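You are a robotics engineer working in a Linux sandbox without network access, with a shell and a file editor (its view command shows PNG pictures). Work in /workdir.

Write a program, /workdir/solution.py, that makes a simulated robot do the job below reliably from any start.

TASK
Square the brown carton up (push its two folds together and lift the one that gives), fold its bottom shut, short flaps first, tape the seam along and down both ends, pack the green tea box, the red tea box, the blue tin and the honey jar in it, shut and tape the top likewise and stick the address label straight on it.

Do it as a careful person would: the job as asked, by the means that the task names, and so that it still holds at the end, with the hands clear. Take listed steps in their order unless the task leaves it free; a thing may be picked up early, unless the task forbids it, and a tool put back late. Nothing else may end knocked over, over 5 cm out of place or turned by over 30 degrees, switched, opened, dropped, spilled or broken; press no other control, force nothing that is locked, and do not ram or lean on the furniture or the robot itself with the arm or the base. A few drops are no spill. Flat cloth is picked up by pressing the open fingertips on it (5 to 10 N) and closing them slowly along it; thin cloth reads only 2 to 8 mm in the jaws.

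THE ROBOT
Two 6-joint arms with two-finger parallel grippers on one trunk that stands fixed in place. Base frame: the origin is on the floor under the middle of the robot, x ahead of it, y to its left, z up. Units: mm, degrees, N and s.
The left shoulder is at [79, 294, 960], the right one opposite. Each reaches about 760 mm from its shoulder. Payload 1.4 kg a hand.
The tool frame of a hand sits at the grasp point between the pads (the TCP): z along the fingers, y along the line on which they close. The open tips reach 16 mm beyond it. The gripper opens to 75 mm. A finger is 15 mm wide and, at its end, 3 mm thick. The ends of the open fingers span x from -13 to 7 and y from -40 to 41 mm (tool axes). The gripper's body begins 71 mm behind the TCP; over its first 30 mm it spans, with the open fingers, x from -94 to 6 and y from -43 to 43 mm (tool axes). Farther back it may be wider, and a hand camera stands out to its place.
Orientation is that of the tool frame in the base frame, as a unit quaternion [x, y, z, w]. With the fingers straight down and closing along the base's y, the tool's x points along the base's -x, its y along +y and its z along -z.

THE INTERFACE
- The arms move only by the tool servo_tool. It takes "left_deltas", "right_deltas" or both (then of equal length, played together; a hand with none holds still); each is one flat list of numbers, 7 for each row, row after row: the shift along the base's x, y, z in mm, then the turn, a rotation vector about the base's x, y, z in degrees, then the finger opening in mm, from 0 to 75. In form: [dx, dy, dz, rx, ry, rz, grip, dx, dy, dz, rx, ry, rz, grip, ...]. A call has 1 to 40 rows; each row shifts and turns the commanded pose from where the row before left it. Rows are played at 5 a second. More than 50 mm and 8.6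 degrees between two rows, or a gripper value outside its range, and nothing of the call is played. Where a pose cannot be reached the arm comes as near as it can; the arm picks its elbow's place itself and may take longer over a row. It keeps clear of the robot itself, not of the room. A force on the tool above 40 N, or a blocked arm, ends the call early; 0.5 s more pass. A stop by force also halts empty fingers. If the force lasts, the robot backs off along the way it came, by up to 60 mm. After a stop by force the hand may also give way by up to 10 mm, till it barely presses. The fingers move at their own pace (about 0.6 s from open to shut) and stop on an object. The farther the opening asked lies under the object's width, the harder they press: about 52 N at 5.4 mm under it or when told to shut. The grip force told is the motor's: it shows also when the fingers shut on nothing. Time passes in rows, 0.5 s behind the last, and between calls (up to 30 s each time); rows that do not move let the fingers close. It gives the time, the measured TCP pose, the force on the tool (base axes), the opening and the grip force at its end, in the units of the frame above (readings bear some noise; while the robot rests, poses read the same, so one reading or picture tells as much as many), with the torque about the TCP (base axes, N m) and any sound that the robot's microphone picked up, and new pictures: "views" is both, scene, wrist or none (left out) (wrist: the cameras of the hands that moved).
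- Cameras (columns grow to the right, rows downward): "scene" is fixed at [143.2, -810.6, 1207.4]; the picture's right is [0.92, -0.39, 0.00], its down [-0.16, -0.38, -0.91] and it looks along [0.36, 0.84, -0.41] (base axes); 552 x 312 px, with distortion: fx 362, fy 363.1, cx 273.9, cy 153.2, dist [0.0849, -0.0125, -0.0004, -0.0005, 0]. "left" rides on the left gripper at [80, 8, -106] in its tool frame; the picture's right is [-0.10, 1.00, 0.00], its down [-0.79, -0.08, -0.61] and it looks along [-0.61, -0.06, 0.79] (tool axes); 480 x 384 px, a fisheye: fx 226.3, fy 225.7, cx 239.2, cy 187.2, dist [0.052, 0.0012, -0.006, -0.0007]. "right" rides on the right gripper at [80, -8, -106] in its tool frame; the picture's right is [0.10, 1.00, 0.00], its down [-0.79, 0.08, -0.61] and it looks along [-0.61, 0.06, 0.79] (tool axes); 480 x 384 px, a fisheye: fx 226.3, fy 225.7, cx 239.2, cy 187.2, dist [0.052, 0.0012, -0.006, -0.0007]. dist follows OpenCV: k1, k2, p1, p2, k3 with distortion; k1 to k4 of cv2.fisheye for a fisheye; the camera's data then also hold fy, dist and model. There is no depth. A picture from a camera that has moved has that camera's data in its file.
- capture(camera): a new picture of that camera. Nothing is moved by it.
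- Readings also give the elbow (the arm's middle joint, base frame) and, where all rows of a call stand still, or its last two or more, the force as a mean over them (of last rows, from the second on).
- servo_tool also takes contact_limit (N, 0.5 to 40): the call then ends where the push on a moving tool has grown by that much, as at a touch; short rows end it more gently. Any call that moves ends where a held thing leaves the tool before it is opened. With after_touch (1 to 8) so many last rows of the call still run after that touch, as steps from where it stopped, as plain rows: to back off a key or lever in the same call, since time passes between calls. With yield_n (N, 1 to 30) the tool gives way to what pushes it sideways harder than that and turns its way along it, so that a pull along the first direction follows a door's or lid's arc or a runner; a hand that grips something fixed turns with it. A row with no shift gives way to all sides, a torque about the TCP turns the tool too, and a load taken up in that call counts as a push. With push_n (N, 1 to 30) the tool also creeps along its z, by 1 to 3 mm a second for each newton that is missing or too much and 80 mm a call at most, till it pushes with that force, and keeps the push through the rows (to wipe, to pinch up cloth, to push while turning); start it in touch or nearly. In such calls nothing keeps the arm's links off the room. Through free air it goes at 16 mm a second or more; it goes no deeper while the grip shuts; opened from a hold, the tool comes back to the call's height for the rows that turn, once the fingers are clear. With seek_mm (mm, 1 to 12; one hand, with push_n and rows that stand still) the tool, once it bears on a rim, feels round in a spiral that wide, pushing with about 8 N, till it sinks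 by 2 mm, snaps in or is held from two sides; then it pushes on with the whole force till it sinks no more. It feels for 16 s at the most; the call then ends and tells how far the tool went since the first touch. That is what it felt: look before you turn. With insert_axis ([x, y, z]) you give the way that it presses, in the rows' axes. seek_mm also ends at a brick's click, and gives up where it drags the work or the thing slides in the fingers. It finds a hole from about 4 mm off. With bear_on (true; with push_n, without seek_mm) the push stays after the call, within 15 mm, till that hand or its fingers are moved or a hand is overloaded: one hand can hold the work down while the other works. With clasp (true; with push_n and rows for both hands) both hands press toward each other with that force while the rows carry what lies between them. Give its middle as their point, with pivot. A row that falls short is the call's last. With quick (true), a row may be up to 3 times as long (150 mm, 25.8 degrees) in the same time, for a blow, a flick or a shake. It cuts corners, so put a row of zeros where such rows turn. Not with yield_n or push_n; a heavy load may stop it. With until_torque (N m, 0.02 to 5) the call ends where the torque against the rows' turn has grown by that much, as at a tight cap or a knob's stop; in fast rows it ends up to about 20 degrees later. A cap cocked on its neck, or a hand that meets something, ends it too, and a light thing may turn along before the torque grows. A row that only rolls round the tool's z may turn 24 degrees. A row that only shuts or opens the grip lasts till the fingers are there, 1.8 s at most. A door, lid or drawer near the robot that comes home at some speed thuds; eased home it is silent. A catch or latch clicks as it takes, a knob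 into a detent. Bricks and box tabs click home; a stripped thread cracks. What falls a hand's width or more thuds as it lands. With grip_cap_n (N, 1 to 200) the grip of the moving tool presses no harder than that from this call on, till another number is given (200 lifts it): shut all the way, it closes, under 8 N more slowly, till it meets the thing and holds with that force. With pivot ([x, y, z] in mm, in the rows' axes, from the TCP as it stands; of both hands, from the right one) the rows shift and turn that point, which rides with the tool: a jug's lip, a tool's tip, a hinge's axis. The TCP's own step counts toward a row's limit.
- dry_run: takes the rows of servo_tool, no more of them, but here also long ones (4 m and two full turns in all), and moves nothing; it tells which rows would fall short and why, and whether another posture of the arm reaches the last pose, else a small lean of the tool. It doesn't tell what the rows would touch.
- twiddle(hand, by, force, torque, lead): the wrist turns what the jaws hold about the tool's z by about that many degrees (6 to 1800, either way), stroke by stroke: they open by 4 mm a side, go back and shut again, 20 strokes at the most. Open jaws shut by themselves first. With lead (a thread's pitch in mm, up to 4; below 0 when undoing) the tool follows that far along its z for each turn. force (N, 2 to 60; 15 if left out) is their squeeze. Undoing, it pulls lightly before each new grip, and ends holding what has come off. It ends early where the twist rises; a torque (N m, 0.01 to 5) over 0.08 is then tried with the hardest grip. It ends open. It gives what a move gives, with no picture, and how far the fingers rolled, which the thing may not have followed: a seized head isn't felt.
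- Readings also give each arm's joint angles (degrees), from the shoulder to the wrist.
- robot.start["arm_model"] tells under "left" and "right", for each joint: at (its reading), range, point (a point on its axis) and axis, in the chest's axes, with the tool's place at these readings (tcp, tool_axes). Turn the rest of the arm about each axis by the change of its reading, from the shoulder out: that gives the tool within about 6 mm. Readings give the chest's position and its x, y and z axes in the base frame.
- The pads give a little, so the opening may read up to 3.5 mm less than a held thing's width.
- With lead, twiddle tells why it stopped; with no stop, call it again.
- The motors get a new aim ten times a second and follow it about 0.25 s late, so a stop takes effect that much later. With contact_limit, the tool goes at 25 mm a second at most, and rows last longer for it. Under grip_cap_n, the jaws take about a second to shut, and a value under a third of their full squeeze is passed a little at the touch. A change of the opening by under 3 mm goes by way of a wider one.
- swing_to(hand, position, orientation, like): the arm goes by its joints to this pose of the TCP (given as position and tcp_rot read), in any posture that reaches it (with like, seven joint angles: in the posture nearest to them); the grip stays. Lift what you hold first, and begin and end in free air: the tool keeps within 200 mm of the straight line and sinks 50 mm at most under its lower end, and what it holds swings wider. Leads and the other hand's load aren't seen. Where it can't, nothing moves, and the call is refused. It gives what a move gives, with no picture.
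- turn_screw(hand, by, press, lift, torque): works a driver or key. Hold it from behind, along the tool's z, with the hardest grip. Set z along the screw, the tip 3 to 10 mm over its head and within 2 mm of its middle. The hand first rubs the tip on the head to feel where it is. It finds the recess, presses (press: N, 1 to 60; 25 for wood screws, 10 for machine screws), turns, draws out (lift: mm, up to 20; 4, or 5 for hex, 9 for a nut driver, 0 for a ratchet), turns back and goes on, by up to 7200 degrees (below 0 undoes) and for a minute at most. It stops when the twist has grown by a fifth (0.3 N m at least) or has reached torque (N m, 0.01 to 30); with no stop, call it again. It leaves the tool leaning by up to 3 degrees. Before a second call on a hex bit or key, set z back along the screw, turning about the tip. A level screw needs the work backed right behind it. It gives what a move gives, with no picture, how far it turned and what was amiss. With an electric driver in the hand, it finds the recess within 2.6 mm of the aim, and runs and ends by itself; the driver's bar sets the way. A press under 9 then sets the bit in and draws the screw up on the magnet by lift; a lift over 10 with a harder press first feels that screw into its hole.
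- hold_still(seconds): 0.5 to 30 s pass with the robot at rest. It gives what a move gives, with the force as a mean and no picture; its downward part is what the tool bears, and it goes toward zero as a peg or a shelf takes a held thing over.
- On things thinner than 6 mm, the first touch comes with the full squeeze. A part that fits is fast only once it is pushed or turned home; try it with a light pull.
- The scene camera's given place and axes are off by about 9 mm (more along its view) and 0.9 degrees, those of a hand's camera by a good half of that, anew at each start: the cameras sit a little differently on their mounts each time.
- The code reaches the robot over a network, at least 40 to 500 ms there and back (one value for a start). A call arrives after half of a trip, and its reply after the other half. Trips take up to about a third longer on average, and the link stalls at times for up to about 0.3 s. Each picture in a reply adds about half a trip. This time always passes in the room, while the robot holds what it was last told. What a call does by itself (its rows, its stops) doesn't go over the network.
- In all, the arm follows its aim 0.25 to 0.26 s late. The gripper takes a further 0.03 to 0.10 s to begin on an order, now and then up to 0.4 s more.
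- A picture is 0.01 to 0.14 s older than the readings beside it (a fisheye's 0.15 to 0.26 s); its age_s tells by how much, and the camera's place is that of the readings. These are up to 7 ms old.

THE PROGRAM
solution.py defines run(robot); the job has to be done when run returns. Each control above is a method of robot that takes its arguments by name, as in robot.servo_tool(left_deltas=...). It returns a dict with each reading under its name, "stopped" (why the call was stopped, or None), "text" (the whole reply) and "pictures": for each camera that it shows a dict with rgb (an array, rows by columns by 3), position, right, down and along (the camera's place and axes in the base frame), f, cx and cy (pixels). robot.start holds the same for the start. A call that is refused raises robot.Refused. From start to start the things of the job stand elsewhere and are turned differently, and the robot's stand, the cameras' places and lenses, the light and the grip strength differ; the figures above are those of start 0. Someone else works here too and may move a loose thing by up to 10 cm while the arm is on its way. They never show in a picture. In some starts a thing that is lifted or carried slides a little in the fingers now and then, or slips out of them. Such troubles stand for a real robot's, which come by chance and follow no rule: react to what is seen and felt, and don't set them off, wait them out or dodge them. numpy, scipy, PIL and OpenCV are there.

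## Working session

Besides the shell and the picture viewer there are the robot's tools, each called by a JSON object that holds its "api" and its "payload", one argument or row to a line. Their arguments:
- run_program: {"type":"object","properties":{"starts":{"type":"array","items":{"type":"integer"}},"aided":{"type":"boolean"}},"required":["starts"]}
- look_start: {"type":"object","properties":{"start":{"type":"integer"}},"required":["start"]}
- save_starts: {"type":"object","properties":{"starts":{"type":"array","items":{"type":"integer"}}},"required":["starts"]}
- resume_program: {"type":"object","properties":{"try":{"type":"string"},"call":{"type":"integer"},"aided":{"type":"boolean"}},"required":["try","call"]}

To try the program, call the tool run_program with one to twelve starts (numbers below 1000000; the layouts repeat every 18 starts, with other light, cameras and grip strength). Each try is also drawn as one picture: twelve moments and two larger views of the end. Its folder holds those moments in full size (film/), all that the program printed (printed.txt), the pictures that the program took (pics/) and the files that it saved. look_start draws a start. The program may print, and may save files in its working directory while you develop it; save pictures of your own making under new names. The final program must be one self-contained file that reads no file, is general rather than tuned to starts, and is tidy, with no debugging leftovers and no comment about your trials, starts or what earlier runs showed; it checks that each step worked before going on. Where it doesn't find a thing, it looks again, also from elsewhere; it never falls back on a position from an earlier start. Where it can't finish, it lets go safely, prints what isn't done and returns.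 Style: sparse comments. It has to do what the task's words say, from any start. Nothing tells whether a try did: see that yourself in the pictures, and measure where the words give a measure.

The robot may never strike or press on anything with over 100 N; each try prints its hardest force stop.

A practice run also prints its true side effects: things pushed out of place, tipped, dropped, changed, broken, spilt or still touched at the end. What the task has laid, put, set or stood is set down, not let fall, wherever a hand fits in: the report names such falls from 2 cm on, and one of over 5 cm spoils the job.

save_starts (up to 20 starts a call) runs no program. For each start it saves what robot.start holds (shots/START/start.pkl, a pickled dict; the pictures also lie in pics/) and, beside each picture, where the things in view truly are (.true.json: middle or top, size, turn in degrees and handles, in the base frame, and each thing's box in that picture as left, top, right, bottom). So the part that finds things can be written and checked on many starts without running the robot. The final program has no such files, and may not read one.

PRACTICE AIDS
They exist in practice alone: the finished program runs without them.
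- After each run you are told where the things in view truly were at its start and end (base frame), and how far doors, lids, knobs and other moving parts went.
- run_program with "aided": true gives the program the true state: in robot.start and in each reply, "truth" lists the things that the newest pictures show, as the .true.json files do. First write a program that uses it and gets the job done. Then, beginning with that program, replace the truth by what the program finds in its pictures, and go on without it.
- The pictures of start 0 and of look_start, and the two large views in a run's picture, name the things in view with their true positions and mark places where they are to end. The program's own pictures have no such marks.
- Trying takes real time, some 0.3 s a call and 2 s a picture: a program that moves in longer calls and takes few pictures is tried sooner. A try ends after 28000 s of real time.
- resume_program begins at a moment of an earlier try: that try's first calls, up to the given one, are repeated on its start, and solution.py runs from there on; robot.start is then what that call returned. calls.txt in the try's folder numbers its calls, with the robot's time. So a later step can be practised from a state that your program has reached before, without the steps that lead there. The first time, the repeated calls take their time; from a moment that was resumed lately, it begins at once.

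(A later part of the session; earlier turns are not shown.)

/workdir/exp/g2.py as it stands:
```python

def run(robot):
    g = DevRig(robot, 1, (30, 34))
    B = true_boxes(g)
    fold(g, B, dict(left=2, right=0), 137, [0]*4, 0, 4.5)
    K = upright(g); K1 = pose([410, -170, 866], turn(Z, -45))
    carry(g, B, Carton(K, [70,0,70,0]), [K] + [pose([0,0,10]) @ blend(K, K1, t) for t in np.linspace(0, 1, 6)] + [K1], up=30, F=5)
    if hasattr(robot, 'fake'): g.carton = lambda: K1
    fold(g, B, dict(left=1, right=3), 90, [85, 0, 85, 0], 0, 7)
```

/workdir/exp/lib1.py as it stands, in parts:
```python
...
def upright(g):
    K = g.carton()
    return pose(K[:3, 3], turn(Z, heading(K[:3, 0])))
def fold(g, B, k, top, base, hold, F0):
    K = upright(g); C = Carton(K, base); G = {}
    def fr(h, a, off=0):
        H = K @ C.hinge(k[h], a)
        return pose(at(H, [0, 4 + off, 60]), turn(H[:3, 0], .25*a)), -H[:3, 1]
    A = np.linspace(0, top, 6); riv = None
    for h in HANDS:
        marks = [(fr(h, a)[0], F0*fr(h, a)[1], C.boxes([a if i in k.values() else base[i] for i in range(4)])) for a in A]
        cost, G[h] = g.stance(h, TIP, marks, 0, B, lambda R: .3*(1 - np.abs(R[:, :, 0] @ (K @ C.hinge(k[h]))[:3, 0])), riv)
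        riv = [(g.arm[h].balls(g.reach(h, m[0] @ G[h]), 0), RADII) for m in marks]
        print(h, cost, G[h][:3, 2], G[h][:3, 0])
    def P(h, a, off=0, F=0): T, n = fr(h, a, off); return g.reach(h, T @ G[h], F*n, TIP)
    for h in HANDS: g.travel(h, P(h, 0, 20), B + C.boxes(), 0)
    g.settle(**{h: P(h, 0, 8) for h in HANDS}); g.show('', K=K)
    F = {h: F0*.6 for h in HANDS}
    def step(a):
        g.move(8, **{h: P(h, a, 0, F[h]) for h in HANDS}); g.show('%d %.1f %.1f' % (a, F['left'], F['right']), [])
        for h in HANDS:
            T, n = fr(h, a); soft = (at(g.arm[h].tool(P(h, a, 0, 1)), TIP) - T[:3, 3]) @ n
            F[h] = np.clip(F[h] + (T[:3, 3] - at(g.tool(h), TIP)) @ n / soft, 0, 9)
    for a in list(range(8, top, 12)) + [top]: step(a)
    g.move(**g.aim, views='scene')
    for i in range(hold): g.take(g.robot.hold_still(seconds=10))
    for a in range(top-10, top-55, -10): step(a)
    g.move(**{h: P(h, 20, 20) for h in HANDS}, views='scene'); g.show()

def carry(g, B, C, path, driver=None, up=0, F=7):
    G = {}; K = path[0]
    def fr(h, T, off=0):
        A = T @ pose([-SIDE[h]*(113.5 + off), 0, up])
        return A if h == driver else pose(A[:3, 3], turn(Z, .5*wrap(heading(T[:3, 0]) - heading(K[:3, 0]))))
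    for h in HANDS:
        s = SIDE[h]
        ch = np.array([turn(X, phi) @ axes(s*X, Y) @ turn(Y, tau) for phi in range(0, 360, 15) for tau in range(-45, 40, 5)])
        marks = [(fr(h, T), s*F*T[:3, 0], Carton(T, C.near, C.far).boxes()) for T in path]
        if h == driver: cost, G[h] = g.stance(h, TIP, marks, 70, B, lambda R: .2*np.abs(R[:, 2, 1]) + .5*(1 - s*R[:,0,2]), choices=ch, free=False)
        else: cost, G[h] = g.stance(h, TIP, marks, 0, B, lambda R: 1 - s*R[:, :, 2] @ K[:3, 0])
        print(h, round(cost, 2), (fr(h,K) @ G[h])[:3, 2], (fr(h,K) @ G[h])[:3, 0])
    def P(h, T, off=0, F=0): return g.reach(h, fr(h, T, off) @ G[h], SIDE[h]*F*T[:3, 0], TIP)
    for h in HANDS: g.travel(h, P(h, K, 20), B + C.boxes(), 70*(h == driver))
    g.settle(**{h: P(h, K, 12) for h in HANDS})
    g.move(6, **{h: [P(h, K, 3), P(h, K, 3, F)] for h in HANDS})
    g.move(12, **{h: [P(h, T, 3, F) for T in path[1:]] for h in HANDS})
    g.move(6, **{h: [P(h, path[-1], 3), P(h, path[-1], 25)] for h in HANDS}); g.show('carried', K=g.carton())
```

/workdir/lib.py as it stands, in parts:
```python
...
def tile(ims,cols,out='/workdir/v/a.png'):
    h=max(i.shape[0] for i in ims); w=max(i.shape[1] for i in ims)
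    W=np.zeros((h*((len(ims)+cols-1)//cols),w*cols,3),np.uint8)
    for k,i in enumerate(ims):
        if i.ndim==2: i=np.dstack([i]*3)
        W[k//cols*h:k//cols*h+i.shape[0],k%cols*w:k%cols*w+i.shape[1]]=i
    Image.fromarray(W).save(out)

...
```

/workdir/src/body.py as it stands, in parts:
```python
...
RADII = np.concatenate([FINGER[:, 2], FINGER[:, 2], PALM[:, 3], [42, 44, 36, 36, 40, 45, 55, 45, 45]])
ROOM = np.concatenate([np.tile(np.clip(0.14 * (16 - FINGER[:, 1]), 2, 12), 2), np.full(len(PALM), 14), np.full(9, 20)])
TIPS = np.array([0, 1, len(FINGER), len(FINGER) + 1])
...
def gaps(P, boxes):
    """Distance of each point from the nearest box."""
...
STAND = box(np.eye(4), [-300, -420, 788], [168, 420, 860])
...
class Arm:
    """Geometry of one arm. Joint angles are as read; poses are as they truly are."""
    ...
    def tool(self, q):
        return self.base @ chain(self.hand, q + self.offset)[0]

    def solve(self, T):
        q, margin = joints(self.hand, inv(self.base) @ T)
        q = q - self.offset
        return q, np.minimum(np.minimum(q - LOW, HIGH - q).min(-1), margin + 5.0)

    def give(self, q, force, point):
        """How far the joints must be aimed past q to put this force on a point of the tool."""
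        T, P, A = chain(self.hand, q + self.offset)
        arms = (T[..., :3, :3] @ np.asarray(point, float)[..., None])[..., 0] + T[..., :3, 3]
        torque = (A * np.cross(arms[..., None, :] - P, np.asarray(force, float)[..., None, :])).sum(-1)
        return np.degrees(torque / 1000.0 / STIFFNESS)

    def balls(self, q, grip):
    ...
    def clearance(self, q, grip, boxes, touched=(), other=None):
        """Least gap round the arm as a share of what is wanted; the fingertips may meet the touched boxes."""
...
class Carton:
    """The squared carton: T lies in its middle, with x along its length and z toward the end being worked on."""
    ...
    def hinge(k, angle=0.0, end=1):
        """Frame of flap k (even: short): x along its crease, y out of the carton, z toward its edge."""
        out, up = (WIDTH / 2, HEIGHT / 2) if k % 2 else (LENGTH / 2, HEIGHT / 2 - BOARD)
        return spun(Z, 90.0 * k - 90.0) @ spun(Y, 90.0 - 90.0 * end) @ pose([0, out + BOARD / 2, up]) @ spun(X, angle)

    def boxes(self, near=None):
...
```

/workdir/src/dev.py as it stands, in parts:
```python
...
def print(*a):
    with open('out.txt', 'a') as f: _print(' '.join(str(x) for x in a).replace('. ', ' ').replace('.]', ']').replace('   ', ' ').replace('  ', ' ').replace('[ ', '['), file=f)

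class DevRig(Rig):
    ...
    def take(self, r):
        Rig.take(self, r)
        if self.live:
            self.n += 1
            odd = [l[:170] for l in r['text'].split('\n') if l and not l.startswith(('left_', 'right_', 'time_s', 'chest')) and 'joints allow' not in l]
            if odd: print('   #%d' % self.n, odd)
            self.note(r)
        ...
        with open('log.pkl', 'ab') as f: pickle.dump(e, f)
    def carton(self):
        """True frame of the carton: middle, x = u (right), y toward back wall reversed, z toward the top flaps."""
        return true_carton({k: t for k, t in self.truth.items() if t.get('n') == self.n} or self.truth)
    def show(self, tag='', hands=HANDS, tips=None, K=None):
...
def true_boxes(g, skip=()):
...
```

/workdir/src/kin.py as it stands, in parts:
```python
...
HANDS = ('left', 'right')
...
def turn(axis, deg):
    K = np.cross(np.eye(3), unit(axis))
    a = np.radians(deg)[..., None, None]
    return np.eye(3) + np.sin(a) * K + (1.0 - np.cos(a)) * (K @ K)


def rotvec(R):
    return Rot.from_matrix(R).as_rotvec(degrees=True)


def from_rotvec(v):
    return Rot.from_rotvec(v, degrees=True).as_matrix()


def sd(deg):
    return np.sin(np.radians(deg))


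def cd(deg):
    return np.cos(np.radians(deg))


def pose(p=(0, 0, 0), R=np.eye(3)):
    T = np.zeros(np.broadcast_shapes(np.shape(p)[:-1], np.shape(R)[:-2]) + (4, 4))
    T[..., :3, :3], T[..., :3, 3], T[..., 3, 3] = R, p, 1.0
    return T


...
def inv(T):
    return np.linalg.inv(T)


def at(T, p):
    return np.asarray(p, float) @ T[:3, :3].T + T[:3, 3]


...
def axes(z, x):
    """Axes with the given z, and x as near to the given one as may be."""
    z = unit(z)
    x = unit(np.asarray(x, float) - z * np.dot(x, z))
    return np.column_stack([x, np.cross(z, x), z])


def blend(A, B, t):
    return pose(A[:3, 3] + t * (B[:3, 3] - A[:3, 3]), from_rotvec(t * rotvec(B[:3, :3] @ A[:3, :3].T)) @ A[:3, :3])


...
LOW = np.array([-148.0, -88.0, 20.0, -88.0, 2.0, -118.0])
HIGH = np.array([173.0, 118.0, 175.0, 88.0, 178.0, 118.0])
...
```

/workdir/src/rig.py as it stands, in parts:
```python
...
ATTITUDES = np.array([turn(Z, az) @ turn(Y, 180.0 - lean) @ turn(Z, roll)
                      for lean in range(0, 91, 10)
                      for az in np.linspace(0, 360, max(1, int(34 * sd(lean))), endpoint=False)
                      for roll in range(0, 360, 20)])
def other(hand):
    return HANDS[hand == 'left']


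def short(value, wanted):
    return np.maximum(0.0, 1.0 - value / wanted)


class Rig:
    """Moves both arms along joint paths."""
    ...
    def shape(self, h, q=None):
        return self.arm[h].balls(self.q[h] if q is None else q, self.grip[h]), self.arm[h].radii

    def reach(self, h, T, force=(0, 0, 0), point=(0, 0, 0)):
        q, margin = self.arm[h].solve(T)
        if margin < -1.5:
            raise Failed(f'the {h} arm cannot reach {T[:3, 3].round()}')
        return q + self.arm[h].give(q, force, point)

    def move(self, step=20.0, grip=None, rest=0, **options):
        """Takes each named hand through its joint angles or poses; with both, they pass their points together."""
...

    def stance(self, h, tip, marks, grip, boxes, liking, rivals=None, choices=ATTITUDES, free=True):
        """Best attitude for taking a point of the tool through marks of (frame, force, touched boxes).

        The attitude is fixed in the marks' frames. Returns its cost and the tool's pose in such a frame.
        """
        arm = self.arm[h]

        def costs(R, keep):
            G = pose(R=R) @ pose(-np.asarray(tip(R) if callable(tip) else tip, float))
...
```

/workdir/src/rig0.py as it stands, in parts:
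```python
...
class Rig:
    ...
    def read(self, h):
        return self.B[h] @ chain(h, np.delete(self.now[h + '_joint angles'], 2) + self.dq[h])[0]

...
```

```bash
cd /workdir && python - <<'E'
s=open('src/rig.py').read()
s=s[:s.index('    def stance')]+'''    def stance(self, h, tip, marks, grip, boxes, liking=lambda R: 0.0, rivals=None, choices=None, swing=False):
        """Best attitudes for taking a point of the tool through marks of (frame, force, touched boxes).

        The attitude is fixed in the marks' frames or, with swing, turns evenly on the way.
        Returns a cost and the tool's pose in such a frame as a function of the share of the way.
        """
        arm = self.arm[h]

        def poses(R, w, t):
            return pose(R=from_rotvec((t - 0.5) * w) @ R) @ pose(-np.asarray(tip, float))

        def costs(R, w, keep):
            cost = liking(R) + (np.linalg.norm(w, axis=1) / 120.0) ** 2
            solved, strain = [], []
            for t, (T, force, _) in zip(np.linspace(0, 1, len(marks)), marks):
                q, margin = arm.solve(T @ poses(R, w, t))
                aimed = q + arm.give(q, force, tip) if np.any(force) and len(R) < 1000 else q
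                margin = np.minimum(margin, np.minimum(aimed - LOW, HIGH - aimed).min(-1) + 2)
                strain.append(3.0 * short(margin, 9.0) ** 2 + 0.2 * short(margin, 30.0))
                solved.append((q, aimed))
            cost += np.max(strain, 0) + 20.0 * np.any(np.abs(np.diff([q for q, _ in solved], axis=0)) > 70, axis=(0, 2))
            order = np.argsort(cost)[:keep]
            room = np.full(len(order), 9.0)
            for k in np.roll(np.arange(len(marks)), 1):
                (q, aimed), rival = solved[k], rivals and rivals[min(k, len(rivals) - 1)]
                room = np.minimum(room, arm.clearance(q[order], grip, boxes, marks[k][2], rival))
                if aimed is not q:
                    room = np.minimum(room, arm.clearance(aimed[order], grip, [STAND], other=rival))
                total = cost[order] + 3.0 * short(room, 1.0) ** 2 + 0.2 * short(room, 2.0)
                alive = np.argsort(total)[:max(40, len(order) // 2)]
                order, room, total = order[alive], room[alive], total[alive]
            return total[:8], R[order[:8]], w[order[:8]]

        R = ATTITUDES if choices is None else choices
        cost, R, w = costs(R, np.zeros((len(R), 3)), 700)
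        for spread in (8.0, 6.0, 5.0, 4.0, 2.0) if swing else (6.0, 3.0) if choices is None else ():
            noise = self.dice.normal(size=(2, 15 * len(R), 3)) * spread
            noise[:, :len(R)] = 0
            cost, R, w = costs(from_rotvec(noise[0]) @ np.tile(R, (15, 1, 1)), np.tile(w, (15, 1)) + 2 * swing * noise[1], 120)
        return cost[0], lambda t=0.5: poses(R[0], w[0], np.clip(t, 0, 1))
'''
open('src/rig.py','w').write(s)
s=open('exp/lib1.py').read()
s=s.replace("turn(H[:3, 0], .25*a)), -H","np.eye(3)), -H").replace("lambda R: .3*(1 - np.abs(R[:, :, 0] @ (K @ C.hinge(k[h]))[:3, 0])), riv)","rivals=riv, swing=True)")
s=s.replace("g.reach(h, m[0] @ G[h]), 0), RADII) for m in marks]","g.reach(h, m[0] @ G[h](a/top)), 0), RADII) for a, m in zip(A, marks)]").replace("print(h, cost, G[h][:3, 2], G[h][:3, 0])","print(h, round(cost, 2), G[h](0)[:3, 2], G[h](1)[:3, 2], G[h](1)[:3, 0])").replace("T @ G[h], F*n","T @ G[h](a/top), F*n")
s=s.replace(", free=False","").replace("@ G[h])[","@ G[h]())[").replace("off) @ G[h],","off) @ G[h](),")
s=s.replace("for a in range(top-10, top-55, -10): step(a)\n    g.move(**{h: P(h, 20, 20) for h in HANDS}","g.move(10, **{h: [P(h, a, 0, F[h]*max(0, 2.5*a/top-1.5)) for a in np.linspace(top, top*.5, 6)] + [P(h, top*.5, 20)] for h in HANDS}")
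open('exp/lib1.py','w').write(s)
E
sed -i 's/137, \[0\]\*4, 0/148, [0]*4, 1/; s/85, 0\], 0, 7/85, 0], 1, 7/' exp/g2.py; ./mk exp/lib1.py exp/g2.py && time python fake.py 1 30 34
```

```text
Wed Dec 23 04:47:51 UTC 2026
left 4.03 [0.1 -0.6 -0.8] [0.6 -0.1 -0.8] [-0.8 -0.1 -0.6]
right 1.9 [0.2 0.6 -0.8] [-0 0 -1] [-0.1 -1 -0 ]
left 0.04 [0 -1 -0.2] [0.4 0.2 -0.9]
right 0.59 [0.5 0.7 -0.5] [-0.5 -0.2 -0.9]
left 0.01 [0 -0.8 -0.6] [0.1 -0.7 -0.7] [-0.3 0.7 -0.7]
right 0.0 [0.4 0.5 -0.8] [0.4 0.5 -0.8] [-0.7 0.7 0.1]
real	0m4.567s
user	0m4.467s
sys	0m0.155s
```

```bash
cd /workdir && cat > /tmp/t.py <<'E'
import sys; sys.path.insert(0,'/workdir')
from lib import *
TIP=np.array([-3.,0,16])
arm=Arm('left')
for c,yaw in (((416,-177,866),-97),((416,-177,795),-97),((380,-120,866),-90),((380,-120,866),-70),((400,-170,866),-60)):
  K=pose(c,turn(Z,yaw)); C=Carton(K)
  for h,k in (('left',2),('right',0)):
   arm=Arm(h); s=''
   for a in (135,142,148):
    H=K@C.hinge(k,a); R=Rot.random(60000,random_state=1).as_matrix(); R=R[R[:,2,2]<-.6]
    q,m=arm.solve(pose(at(H,[0,6,60]),R)@pose(-TIP)); ok=m>4; R,q,m=R[ok],q[ok],m[ok]
    r=arm.clearance(q,0,[],C.boxes([a,0,a,0])); i=np.argmax(r)
    P=arm.balls(q[i],0); gg=(gaps(P,C.boxes([a,0,a,0]))-RADII); gg[TIPS]=99; j=np.argmin(gg/ROOM)
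    s+=' | %d r%.1f ball%d z%s x%s'%(a,r[i],j,K[:3,:3].T@R[i][:,2],K[:3,:3].T@R[i][:,0])
   print(c,yaw,h[0],s)
E
python /tmp/t.py
```

```text
(416, -177, 866) -97 l  | 135 r0.9 ball2 z[ 0.2  0.2 -0.9] x[-0.7 -0.6 -0.3] | 142 r0.5 ball2 z[ 0.2  0.3 -0.9] x[-0.9 -0.4 -0.3] | 148 r0.1 ball18 z[ 0.1  0.3 -0.9] x[-1.  -0.1 -0.2]
(416, -177, 866) -97 r  | 135 r1.7 ball18 z[-0.2  0.1 -1. ] x[ 1.  -0.2 -0.2] | 142 r1.4 ball34 z[ 0.   0.1 -1. ] x[ 1.  -0.1  0. ] | 148 r1.4 ball49 z[ 0.   0.1 -1. ] x[ 1.  -0.1  0. ]
(416, -177, 795) -97 l  | 135 r1.1 ball32 z[ 0.2  0.2 -1. ] x[-0.9 -0.3 -0.3] | 142 r0.7 ball32 z[ 0.1  0.2 -1. ] x[-1.  -0.1 -0.1] | 148 r0.6 ball38 z[ 0.1  0.2 -1. ] x[-1.   0.1 -0.1]
(416, -177, 795) -97 r  | 135 r1.7 ball18 z[-0.2  0.1 -1. ] x[ 1.  -0.2 -0.2] | 142 r1.4 ball34 z[ 0.   0.1 -1. ] x[ 1.  -0.1  0. ] | 148 r1.4 ball49 z[ 0.   0.1 -1. ] x[ 1.  -0.1  0. ]
(380, -120, 866) -90 l  | 135 r1.8 ball49 z[ 0.1 -0.1 -1. ] x[-1.   0.  -0.1] | 142 r1.7 ball38 z[ 0.  0. -1.] x[-1.  0. -0.] | 148 r1.5 ball32 z[-0.1  0.1 -1. ] x[-0.9 -0.3  0. ]
(380, -120, 866) -90 r  | 135 r1.6 ball18 z[-0.2  0.1 -1. ] x[ 1.  -0.2 -0.2] | 142 r1.5 ball34 z[ 0.   0.1 -1. ] x[ 1.  -0.3  0. ] | 148 r1.3 ball49 z[ 0.   0.1 -1. ] x[ 1.  -0.3  0. ]
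(380, -120, 866) -70 l  | 135 r2.0 ball32 z[ 0.  0. -1.] x[-1. -0. -0.] | 142 r2.0 ball2 z[ 0.  0. -1.] x[-1. -0. -0.] | 148 r1.5 ball2 z[-0.   0.1 -1. ] x[-1.  -0.1  0. ]
(380, -120, 866) -70 r  | 135 r1.7 ball49 z[-0.   0.1 -1. ] x[ 1.  -0.2 -0.1] | 142 r1.5 ball49 z[ 0.3  0.1 -0.9] x[-0.9 -0.2 -0.4] | 148 r1.2 ball49 z[ 0.1  0.1 -1. ] x[1.  0.  0.1]
(400, -170, 866) -60 l  | 135 r1.5 ball2 z[ 0.2  0.  -1. ] x[-1.  -0.1 -0.2] | 142 r0.9 ball2 z[ 0.2  0.1 -1. ] x[-1.  -0.1 -0.2] | 148 r0.2 ball2 z[ 0.1  0.3 -0.9] x[-0.7 -0.7 -0.3]
(400, -170, 866) -60 r  | 135 r1.9 ball49 z[ 0.3  0.  -0.9] x[-0.9 -0.  -0.4] | 142 r1.7 ball49 z[ 0.4  0.1 -0.9] x[-0.9 -0.1 -0.4] | 148 r1.5 ball49 z[ 0.4  0.1 -0.9] x[-0.9 -0.1 -0.4]
```

```bash
cd /workdir && cat > exp/g2.py <<'E'

def run(robot):
    g = DevRig(robot, 1, (30, 34))
    B = true_boxes(g)
    K = upright(g); K1 = pose([385, -150, 866], turn(Z, -62))
    carry(g, B, Carton(K), [K] + [pose([0,0,10]) @ blend(K, K1, t) for t in np.linspace(0, 1, 6)] + [K1], up=30, F=5)
    if hasattr(robot, 'fake'): g.carton = lambda: K1
    fold(g, B, dict(left=2, right=0), 148, [0]*4, 1, 4.5)
    fold(g, B, dict(left=1, right=3), 90, [85, 0, 85, 0], 1, 6)
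E
./mk exp/lib1.py exp/g2.py && time python fake.py 1 30 34
cat > /tmp/t.py <<'E'
import sys; sys.path.insert(0,'/workdir')
from lib import *
ROLLER = np.array([141.5, -50.5, 0]); arm=Arm('right')
for beta in (20,35):
 GRIP = pose([-48, -17.5, 0], axes([sd(beta), 0, -cd(beta)], X))
 for c in ((385,-150,866),(385,-150,795),(330,-220,866)):
  for yaw in (-90,-62,-30):
    K=pose(c,turn(Z,yaw)); s=''
    for u,w,down,F in ((126,0,0,(-6,0,0)),(110,66,-20,(0,0,-6)),(0,66,-30,(0,0,-6)),(-110,66,-50,(0,0,-6)),(-126,0,-60,(6,0,0))):
        G=K@pose([u,0,w],axes(-Y,-Z)@turn(Z,-down))@pose(-ROLLER); q,m=arm.solve(G@GRIP)
        a=q+arm.give(q,K[:3,:3]@F,at(inv(GRIP),ROLLER))+arm.give(q,4*Z,at(inv(GRIP),[15,-5,0]))
        mm=np.minimum(a-LOW,HIGH-a); s+=' %4.0f(J%d)%4.0f(J%d)'%(m,np.argmin(np.minimum(q-LOW,HIGH-q))+1,mm.min(),mm.argmin()+1)
    print(beta,c,yaw,s)
E
python /tmp/t.py
```

```text
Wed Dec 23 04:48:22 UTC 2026
left 0.04 [0.1 -1 -0.2] [-0.4 0.2 -0.9]
right 0.21 [0.4 0.9 -0.3] [0.2 0.2 1 ]
left 3.72 [0.4 -0.3 -0.8] [0.3 0.1 -1 ] [-0.8 -0.5 -0.3]
right 3.65 [0.3 0.4 -0.9] [0.2 0.2 -1 ] [-0.8 -0.5 -0.3]
left 0.06 [-0.1 -0.9 -0.5] [0.1 -0.7 -0.7] [-0.1 0.7 -0.7]
right 0.0 [0.5 0.4 -0.8] [0.5 0.4 -0.8] [-0.4 0.9 0.1]
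20 (385, -150, 866) -90    36(J3)  37(J3)   53(J5)  53(J5)   28(J5)  29(J5)   12(J5)  15(J3)   -9(J3)  -6(J3)
20 (385, -150, 866) -62    51(J5)  43(J5)   55(J3)  54(J3)   53(J3)  52(J3)   23(J5)  24(J5)   16(J5)   8(J5)
20 (385, -150, 866) -30    28(J5)  20(J5)   40(J5)  41(J5)   46(J3)  45(J3)   33(J3)  33(J3)   18(J3)  18(J3)
20 (385, -150, 795) -90    21(J3)  22(J3)   38(J3)  37(J3)   28(J5)  29(J5)   12(J5)  15(J5)    8(J5)   1(J5)
20 (385, -150, 795) -62    39(J3)  39(J3)   38(J3)  38(J3)   37(J3)  37(J3)   23(J5)  24(J5)   16(J5)   8(J5)
20 (385, -150, 795) -30    28(J5)  20(J5)   40(J5)  41(J5)   29(J3)  28(J3)   18(J3)  18(J3)   10(J3)   9(J3)
20 (330, -220, 866) -90    34(J3)  35(J3)   42(J2)  43(J2)   27(J5)  28(J5)   11(J5)  14(J5)    8(J5)   1(J4)
20 (330, -220, 866) -62    35(J5)  27(J5)   50(J2)  49(J3)   44(J2)  44(J3)   16(J5)  18(J5)   10(J5)   2(J5)
20 (330, -220, 866) -30    20(J5)  14(J5)   27(J5)  28(J5)   34(J2)  34(J2)   16(J5)  18(J5)    8(J5)   1(J5)
35 (385, -150, 866) -90    52(J3)  54(J3)   43(J4)  41(J4)   23(J4)  23(J4)  -85(J4) -24(J4) -111(J4) -44(J4)
35 (385, -150, 866) -62    58(J4)  50(J5)   53(J4)  51(J4)   51(J4)  50(J4)   22(J5)  25(J5)   15(J5)   6(J5)
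35 (385, -150, 866) -30    34(J4)  24(J4)   46(J4)  44(J4)   55(J4)  52(J4)   32(J5)  34(J5)   20(J5)  10(J5)
35 (385, -150, 795) -90    36(J3)  38(J3)   53(J5)  54(J5)   32(J5)  34(J5)  -53(J4) -17(J4)  -92(J4) -37(J4)
35 (385, -150, 795) -62    54(J3)  50(J5)   54(J3)  53(J3)   51(J5)  53(J5)   22(J5)  25(J5)   15(J5)   6(J5)
35 (385, -150, 795) -30    41(J5)  33(J5)   56(J5)  56(J5)   41(J3)  40(J3)   32(J5)  34(J5)   20(J5)  10(J5)
35 (330, -220, 866) -90    50(J3)  50(J4)   40(J4)  39(J4)   24(J4)  24(J4)  -38(J4) -34(J4)  -54(J4) -53(J4)
35 (330, -220, 866) -62    47(J5)  39(J5)   46(J4)  44(J4)   44(J4)  43(J4)   14(J4)  17(J4)   11(J4)   0(J4)
35 (330, -220, 866) -30    22(J4)  11(J4)   35(J4)  33(J4)   41(J2)  39(J4)   16(J4)  19(J4)   16(J5)   6(J4)
real	0m3.358s
user	0m3.457s
sys	0m0.096s
```

```bash
cd /workdir && cat >> exp/lib1.py <<'E'

def tuck(g, B, k, top=148):
    K = upright(g); C = Carton(K)
    def fr(h, a, off=0):
        H = K @ C.hinge(k[h], a)
        return pose(at(H, [0, 5 + off, 58])), -H[:3, 1]
    def boxes(h, a): return C.boxes([a if i == k[h] else 0 if i % 2 else 100 for i in range(4)])
    for h in HANDS:
        A = np.linspace(100, top, 4)
        T0 = g.tool(h)
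        cost, G = g.stance(h, TIP, [(fr(h, a)[0], 3*fr(h, a)[1], boxes(h, a)) for a in A], 0, B, lambda R: (np.linalg.norm(rotvec(R @ T0[:3,:3].T), axis=1)/120)**2, rivals=[g.shape(other(h))], swing=True)
        print(h, round(cost, 2), G(0)[:3, 2], G(1)[:3, 2], G(1)[:3, 0])
        def P(a, F): T, n = fr(h, a); return g.reach(h, T @ G((a-100)/(top-100)), F*n, TIP)
        way = [g.aim[h]] + [g.reach(h, blend(T0 @ pose(TIP), fr(h, 100)[0] @ G(0) @ pose(TIP), t) @ pose(-TIP), -2.5*Z, TIP) for t in (.25,.5,.75,1)] + [P(a, 3.5) for a in np.linspace(105, top, 6)]
        g.move(10, **{h: way}); g.take(g.robot.hold_still(seconds=8)); g.show('deep', [])
        g.move(10, **{h: way[::-1]})
E
python - <<'E'
s=open('/workdir/exp/lib1.py').read()
s=s.replace("    for i in range(hold)","    if top == 100: tuck(g, B, k)\n    for i in range(hold)")
open('/workdir/exp/lib1.py','w').write(s)
E
cat > exp/g2.py <<'E'

def run(robot):
    g = DevRig(robot, 1, (30, 34))
    B = true_boxes(g)
    def shift(K1, near):
        K = upright(g)
        carry(g, B, Carton(K, near), [K] + [pose([0,0,10]) @ blend(K, K1, t) for t in np.linspace(0, 1, 6)] + [K1], up=30, F=5)
        if hasattr(robot, 'fake'): g.carton = lambda: K1
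    shift(pose([380, -145, 866], turn(Z, -88)), [0]*4)
    fold(g, B, dict(left=2, right=0), 100, [0]*4, 0, 4.5)
    shift(pose([385, -160, 866], turn(Z, -45)), [88,0,88,0])
    fold(g, B, dict(left=1, right=3), 90, [85, 0, 85, 0], 1, 6)
E
./mk exp/lib1.py exp/g2.py && time python fake.py 1 30 34
```

```text
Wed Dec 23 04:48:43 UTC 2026
left 0.03 [0.1 -1 -0.1] [0.2 0.2 -1 ]
right 0.13 [0.3 0.9 -0.4] [0.5 0.2 0.8]
left 0.05 [-0 -0.8 -0.5] [0 -0.6 -0.8] [-0.1 0.8 -0.6]
right 0.07 [0.4 0.6 -0.7] [0.2 0.6 -0.8] [-0.6 -0.6 -0.6]
left 3.97 [0.3 -0.2 -0.9] [0.3 -0.1 -1 ] [-1 -0.1 -0.3]
right 3.76 [0.3 0 -0.9] [0.3 0.1 -1 ] [-1 -0.1 -0.3]
left 0.05 [0 -1 -0.2] [0.1 0.2 -1 ]
right 0.48 [0.4 0.8 -0.4] [0.4 0.2 0.9]
left 0.01 [0 -0.8 -0.6] [-0 -0.7 -0.7] [-0.2 0.7 -0.7]
right 0.0 [0.4 0.5 -0.8] [0.4 0.5 -0.8] [-0.7 0.7 0.1]
real	0m5.422s
user	0m5.408s
sys	0m0.202s
```

```bash
cd /workdir && python - <<'E'
s=open('src/dev.py').read()
s=s.replace("    def carton(self):",'''    def stance(self, h, tip, marks, grip, boxes, liking=lambda R: 0.0, rivals=None, **kw):
        cost, G = Rig.stance(self, h, tip, marks, grip, boxes, liking, rivals, **kw)
        if cost > getattr(self, 'why', 1.0):
            arm = self.arm[h]; s = ''
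            for k, (t, (T, F, touched)) in enumerate(zip(np.linspace(0, 1, len(marks)), marks)):
                q, m = arm.solve(T @ G(t)); a = q + arm.give(q, F, tip); riv = rivals and rivals[min(k, len(rivals) - 1)]
                mm = np.minimum(np.minimum(a - LOW, HIGH - a) + 2, np.minimum(q - LOW, HIGH - q))
                P = arm.balls(q, grip); gt = (gaps(P, touched) - arm.radii) / arm.room; gt[TIPS] = 9; gb = (gaps(P, boxes) - arm.radii) / arm.room
                v = {'J%d' % (mm.argmin() + 1): min(m, mm.min()) / 9, 'carton%d' % gt.argmin(): gt.min(), 'room%d' % gb.argmin(): gb.min(), 'rival': arm.clearance(q, grip, [], other=riv), 'aimed': arm.clearance(a, grip, [STAND], other=riv)}
                s += ''.join(' %d:%s=%.1f' % (k, n, x) for n, x in v.items() if x < .6)
            print('    why', h, s)
        return cost, G
    def carton(self):''')
open('src/dev.py','w').write(s)
E
./mk exp/lib1.py exp/g2.py && python fake.py 1 30 34 | grep -A1 why
```

```text
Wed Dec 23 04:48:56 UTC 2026
 why left 1:carton47=0.4 2:carton47=0.1 3:carton47=-0.1
left 3.97 [0.3 -0.2 -0.9] [0.3 -0.1 -1 ] [-1 -0.1 -0.3]
 why right 2:carton47=0.2 3:carton46=-0.1
right 3.76 [0.3 0 -0.9] [0.3 0.1 -1 ] [-1 -0.1 -0.3]
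```

```bash
cd /workdir && sed -i 's/np.zeros((len(R), 3)), 700)/np.zeros((len(R), 3)), 2000)/; s/max(40, len(order) \/\/ 2)/max(60, len(order) \/\/ 3)/' src/rig.py && sed -i 's/0, B, rivals=riv, swing=True/0, B, lambda R: (top == 100)*(1 - R[:, :, 0] @ (K @ C.hinge(k[h]))[:3, 1]), rivals=riv, swing=True/' exp/lib1.py && ./mk exp/lib1.py exp/g2.py && time python fake.py 1 30 34
```

```text
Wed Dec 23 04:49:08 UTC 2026
left 0.03 [0.1 -1 -0.1] [0.2 0.2 -1 ]
right 0.13 [0.3 0.9 -0.4] [0.5 0.2 0.8]
left 0.23 [0.2 -0.3 -0.9] [0.2 -0.4 -0.9] [-0.1 0.9 -0.4]
right 0.4 [0.3 0.6 -0.7] [0.1 0.6 -0.8] [-0 -0.8 -0.6]
 why left 1:carton47=0.6 2:carton47=-0.1 3:carton47=-0.1
left 4.06 [0.3 -0.2 -1 ] [0.3 -0 -1 ] [-1 0.2 -0.3]
 why right 0:carton31=0.0 1:carton47=0.4 2:carton46=0.1 2:rival=0.3 2:aimed=0.6 3:carton45=-0.1 3:rival=0.3 3:aimed=0.6
right 4.15 [0.1 0.3 -1 ] [0.6 -0 -0.8] [-0.8 -0 -0.6]
left 0.04 [0 -1 -0.2] [0 0.2 -1 ]
right 0.47 [0.4 0.8 -0.4] [-0.5 -0.2 -0.9]
left 0.02 [-0 -0.8 -0.6] [0 -0.7 -0.7] [-0.4 0.7 -0.6]
right 0.0 [0.4 0.5 -0.8] [0.4 0.5 -0.8] [-0.7 0.7 0.1]
real	0m6.540s
user	0m7.652s
sys	0m0.487s
```

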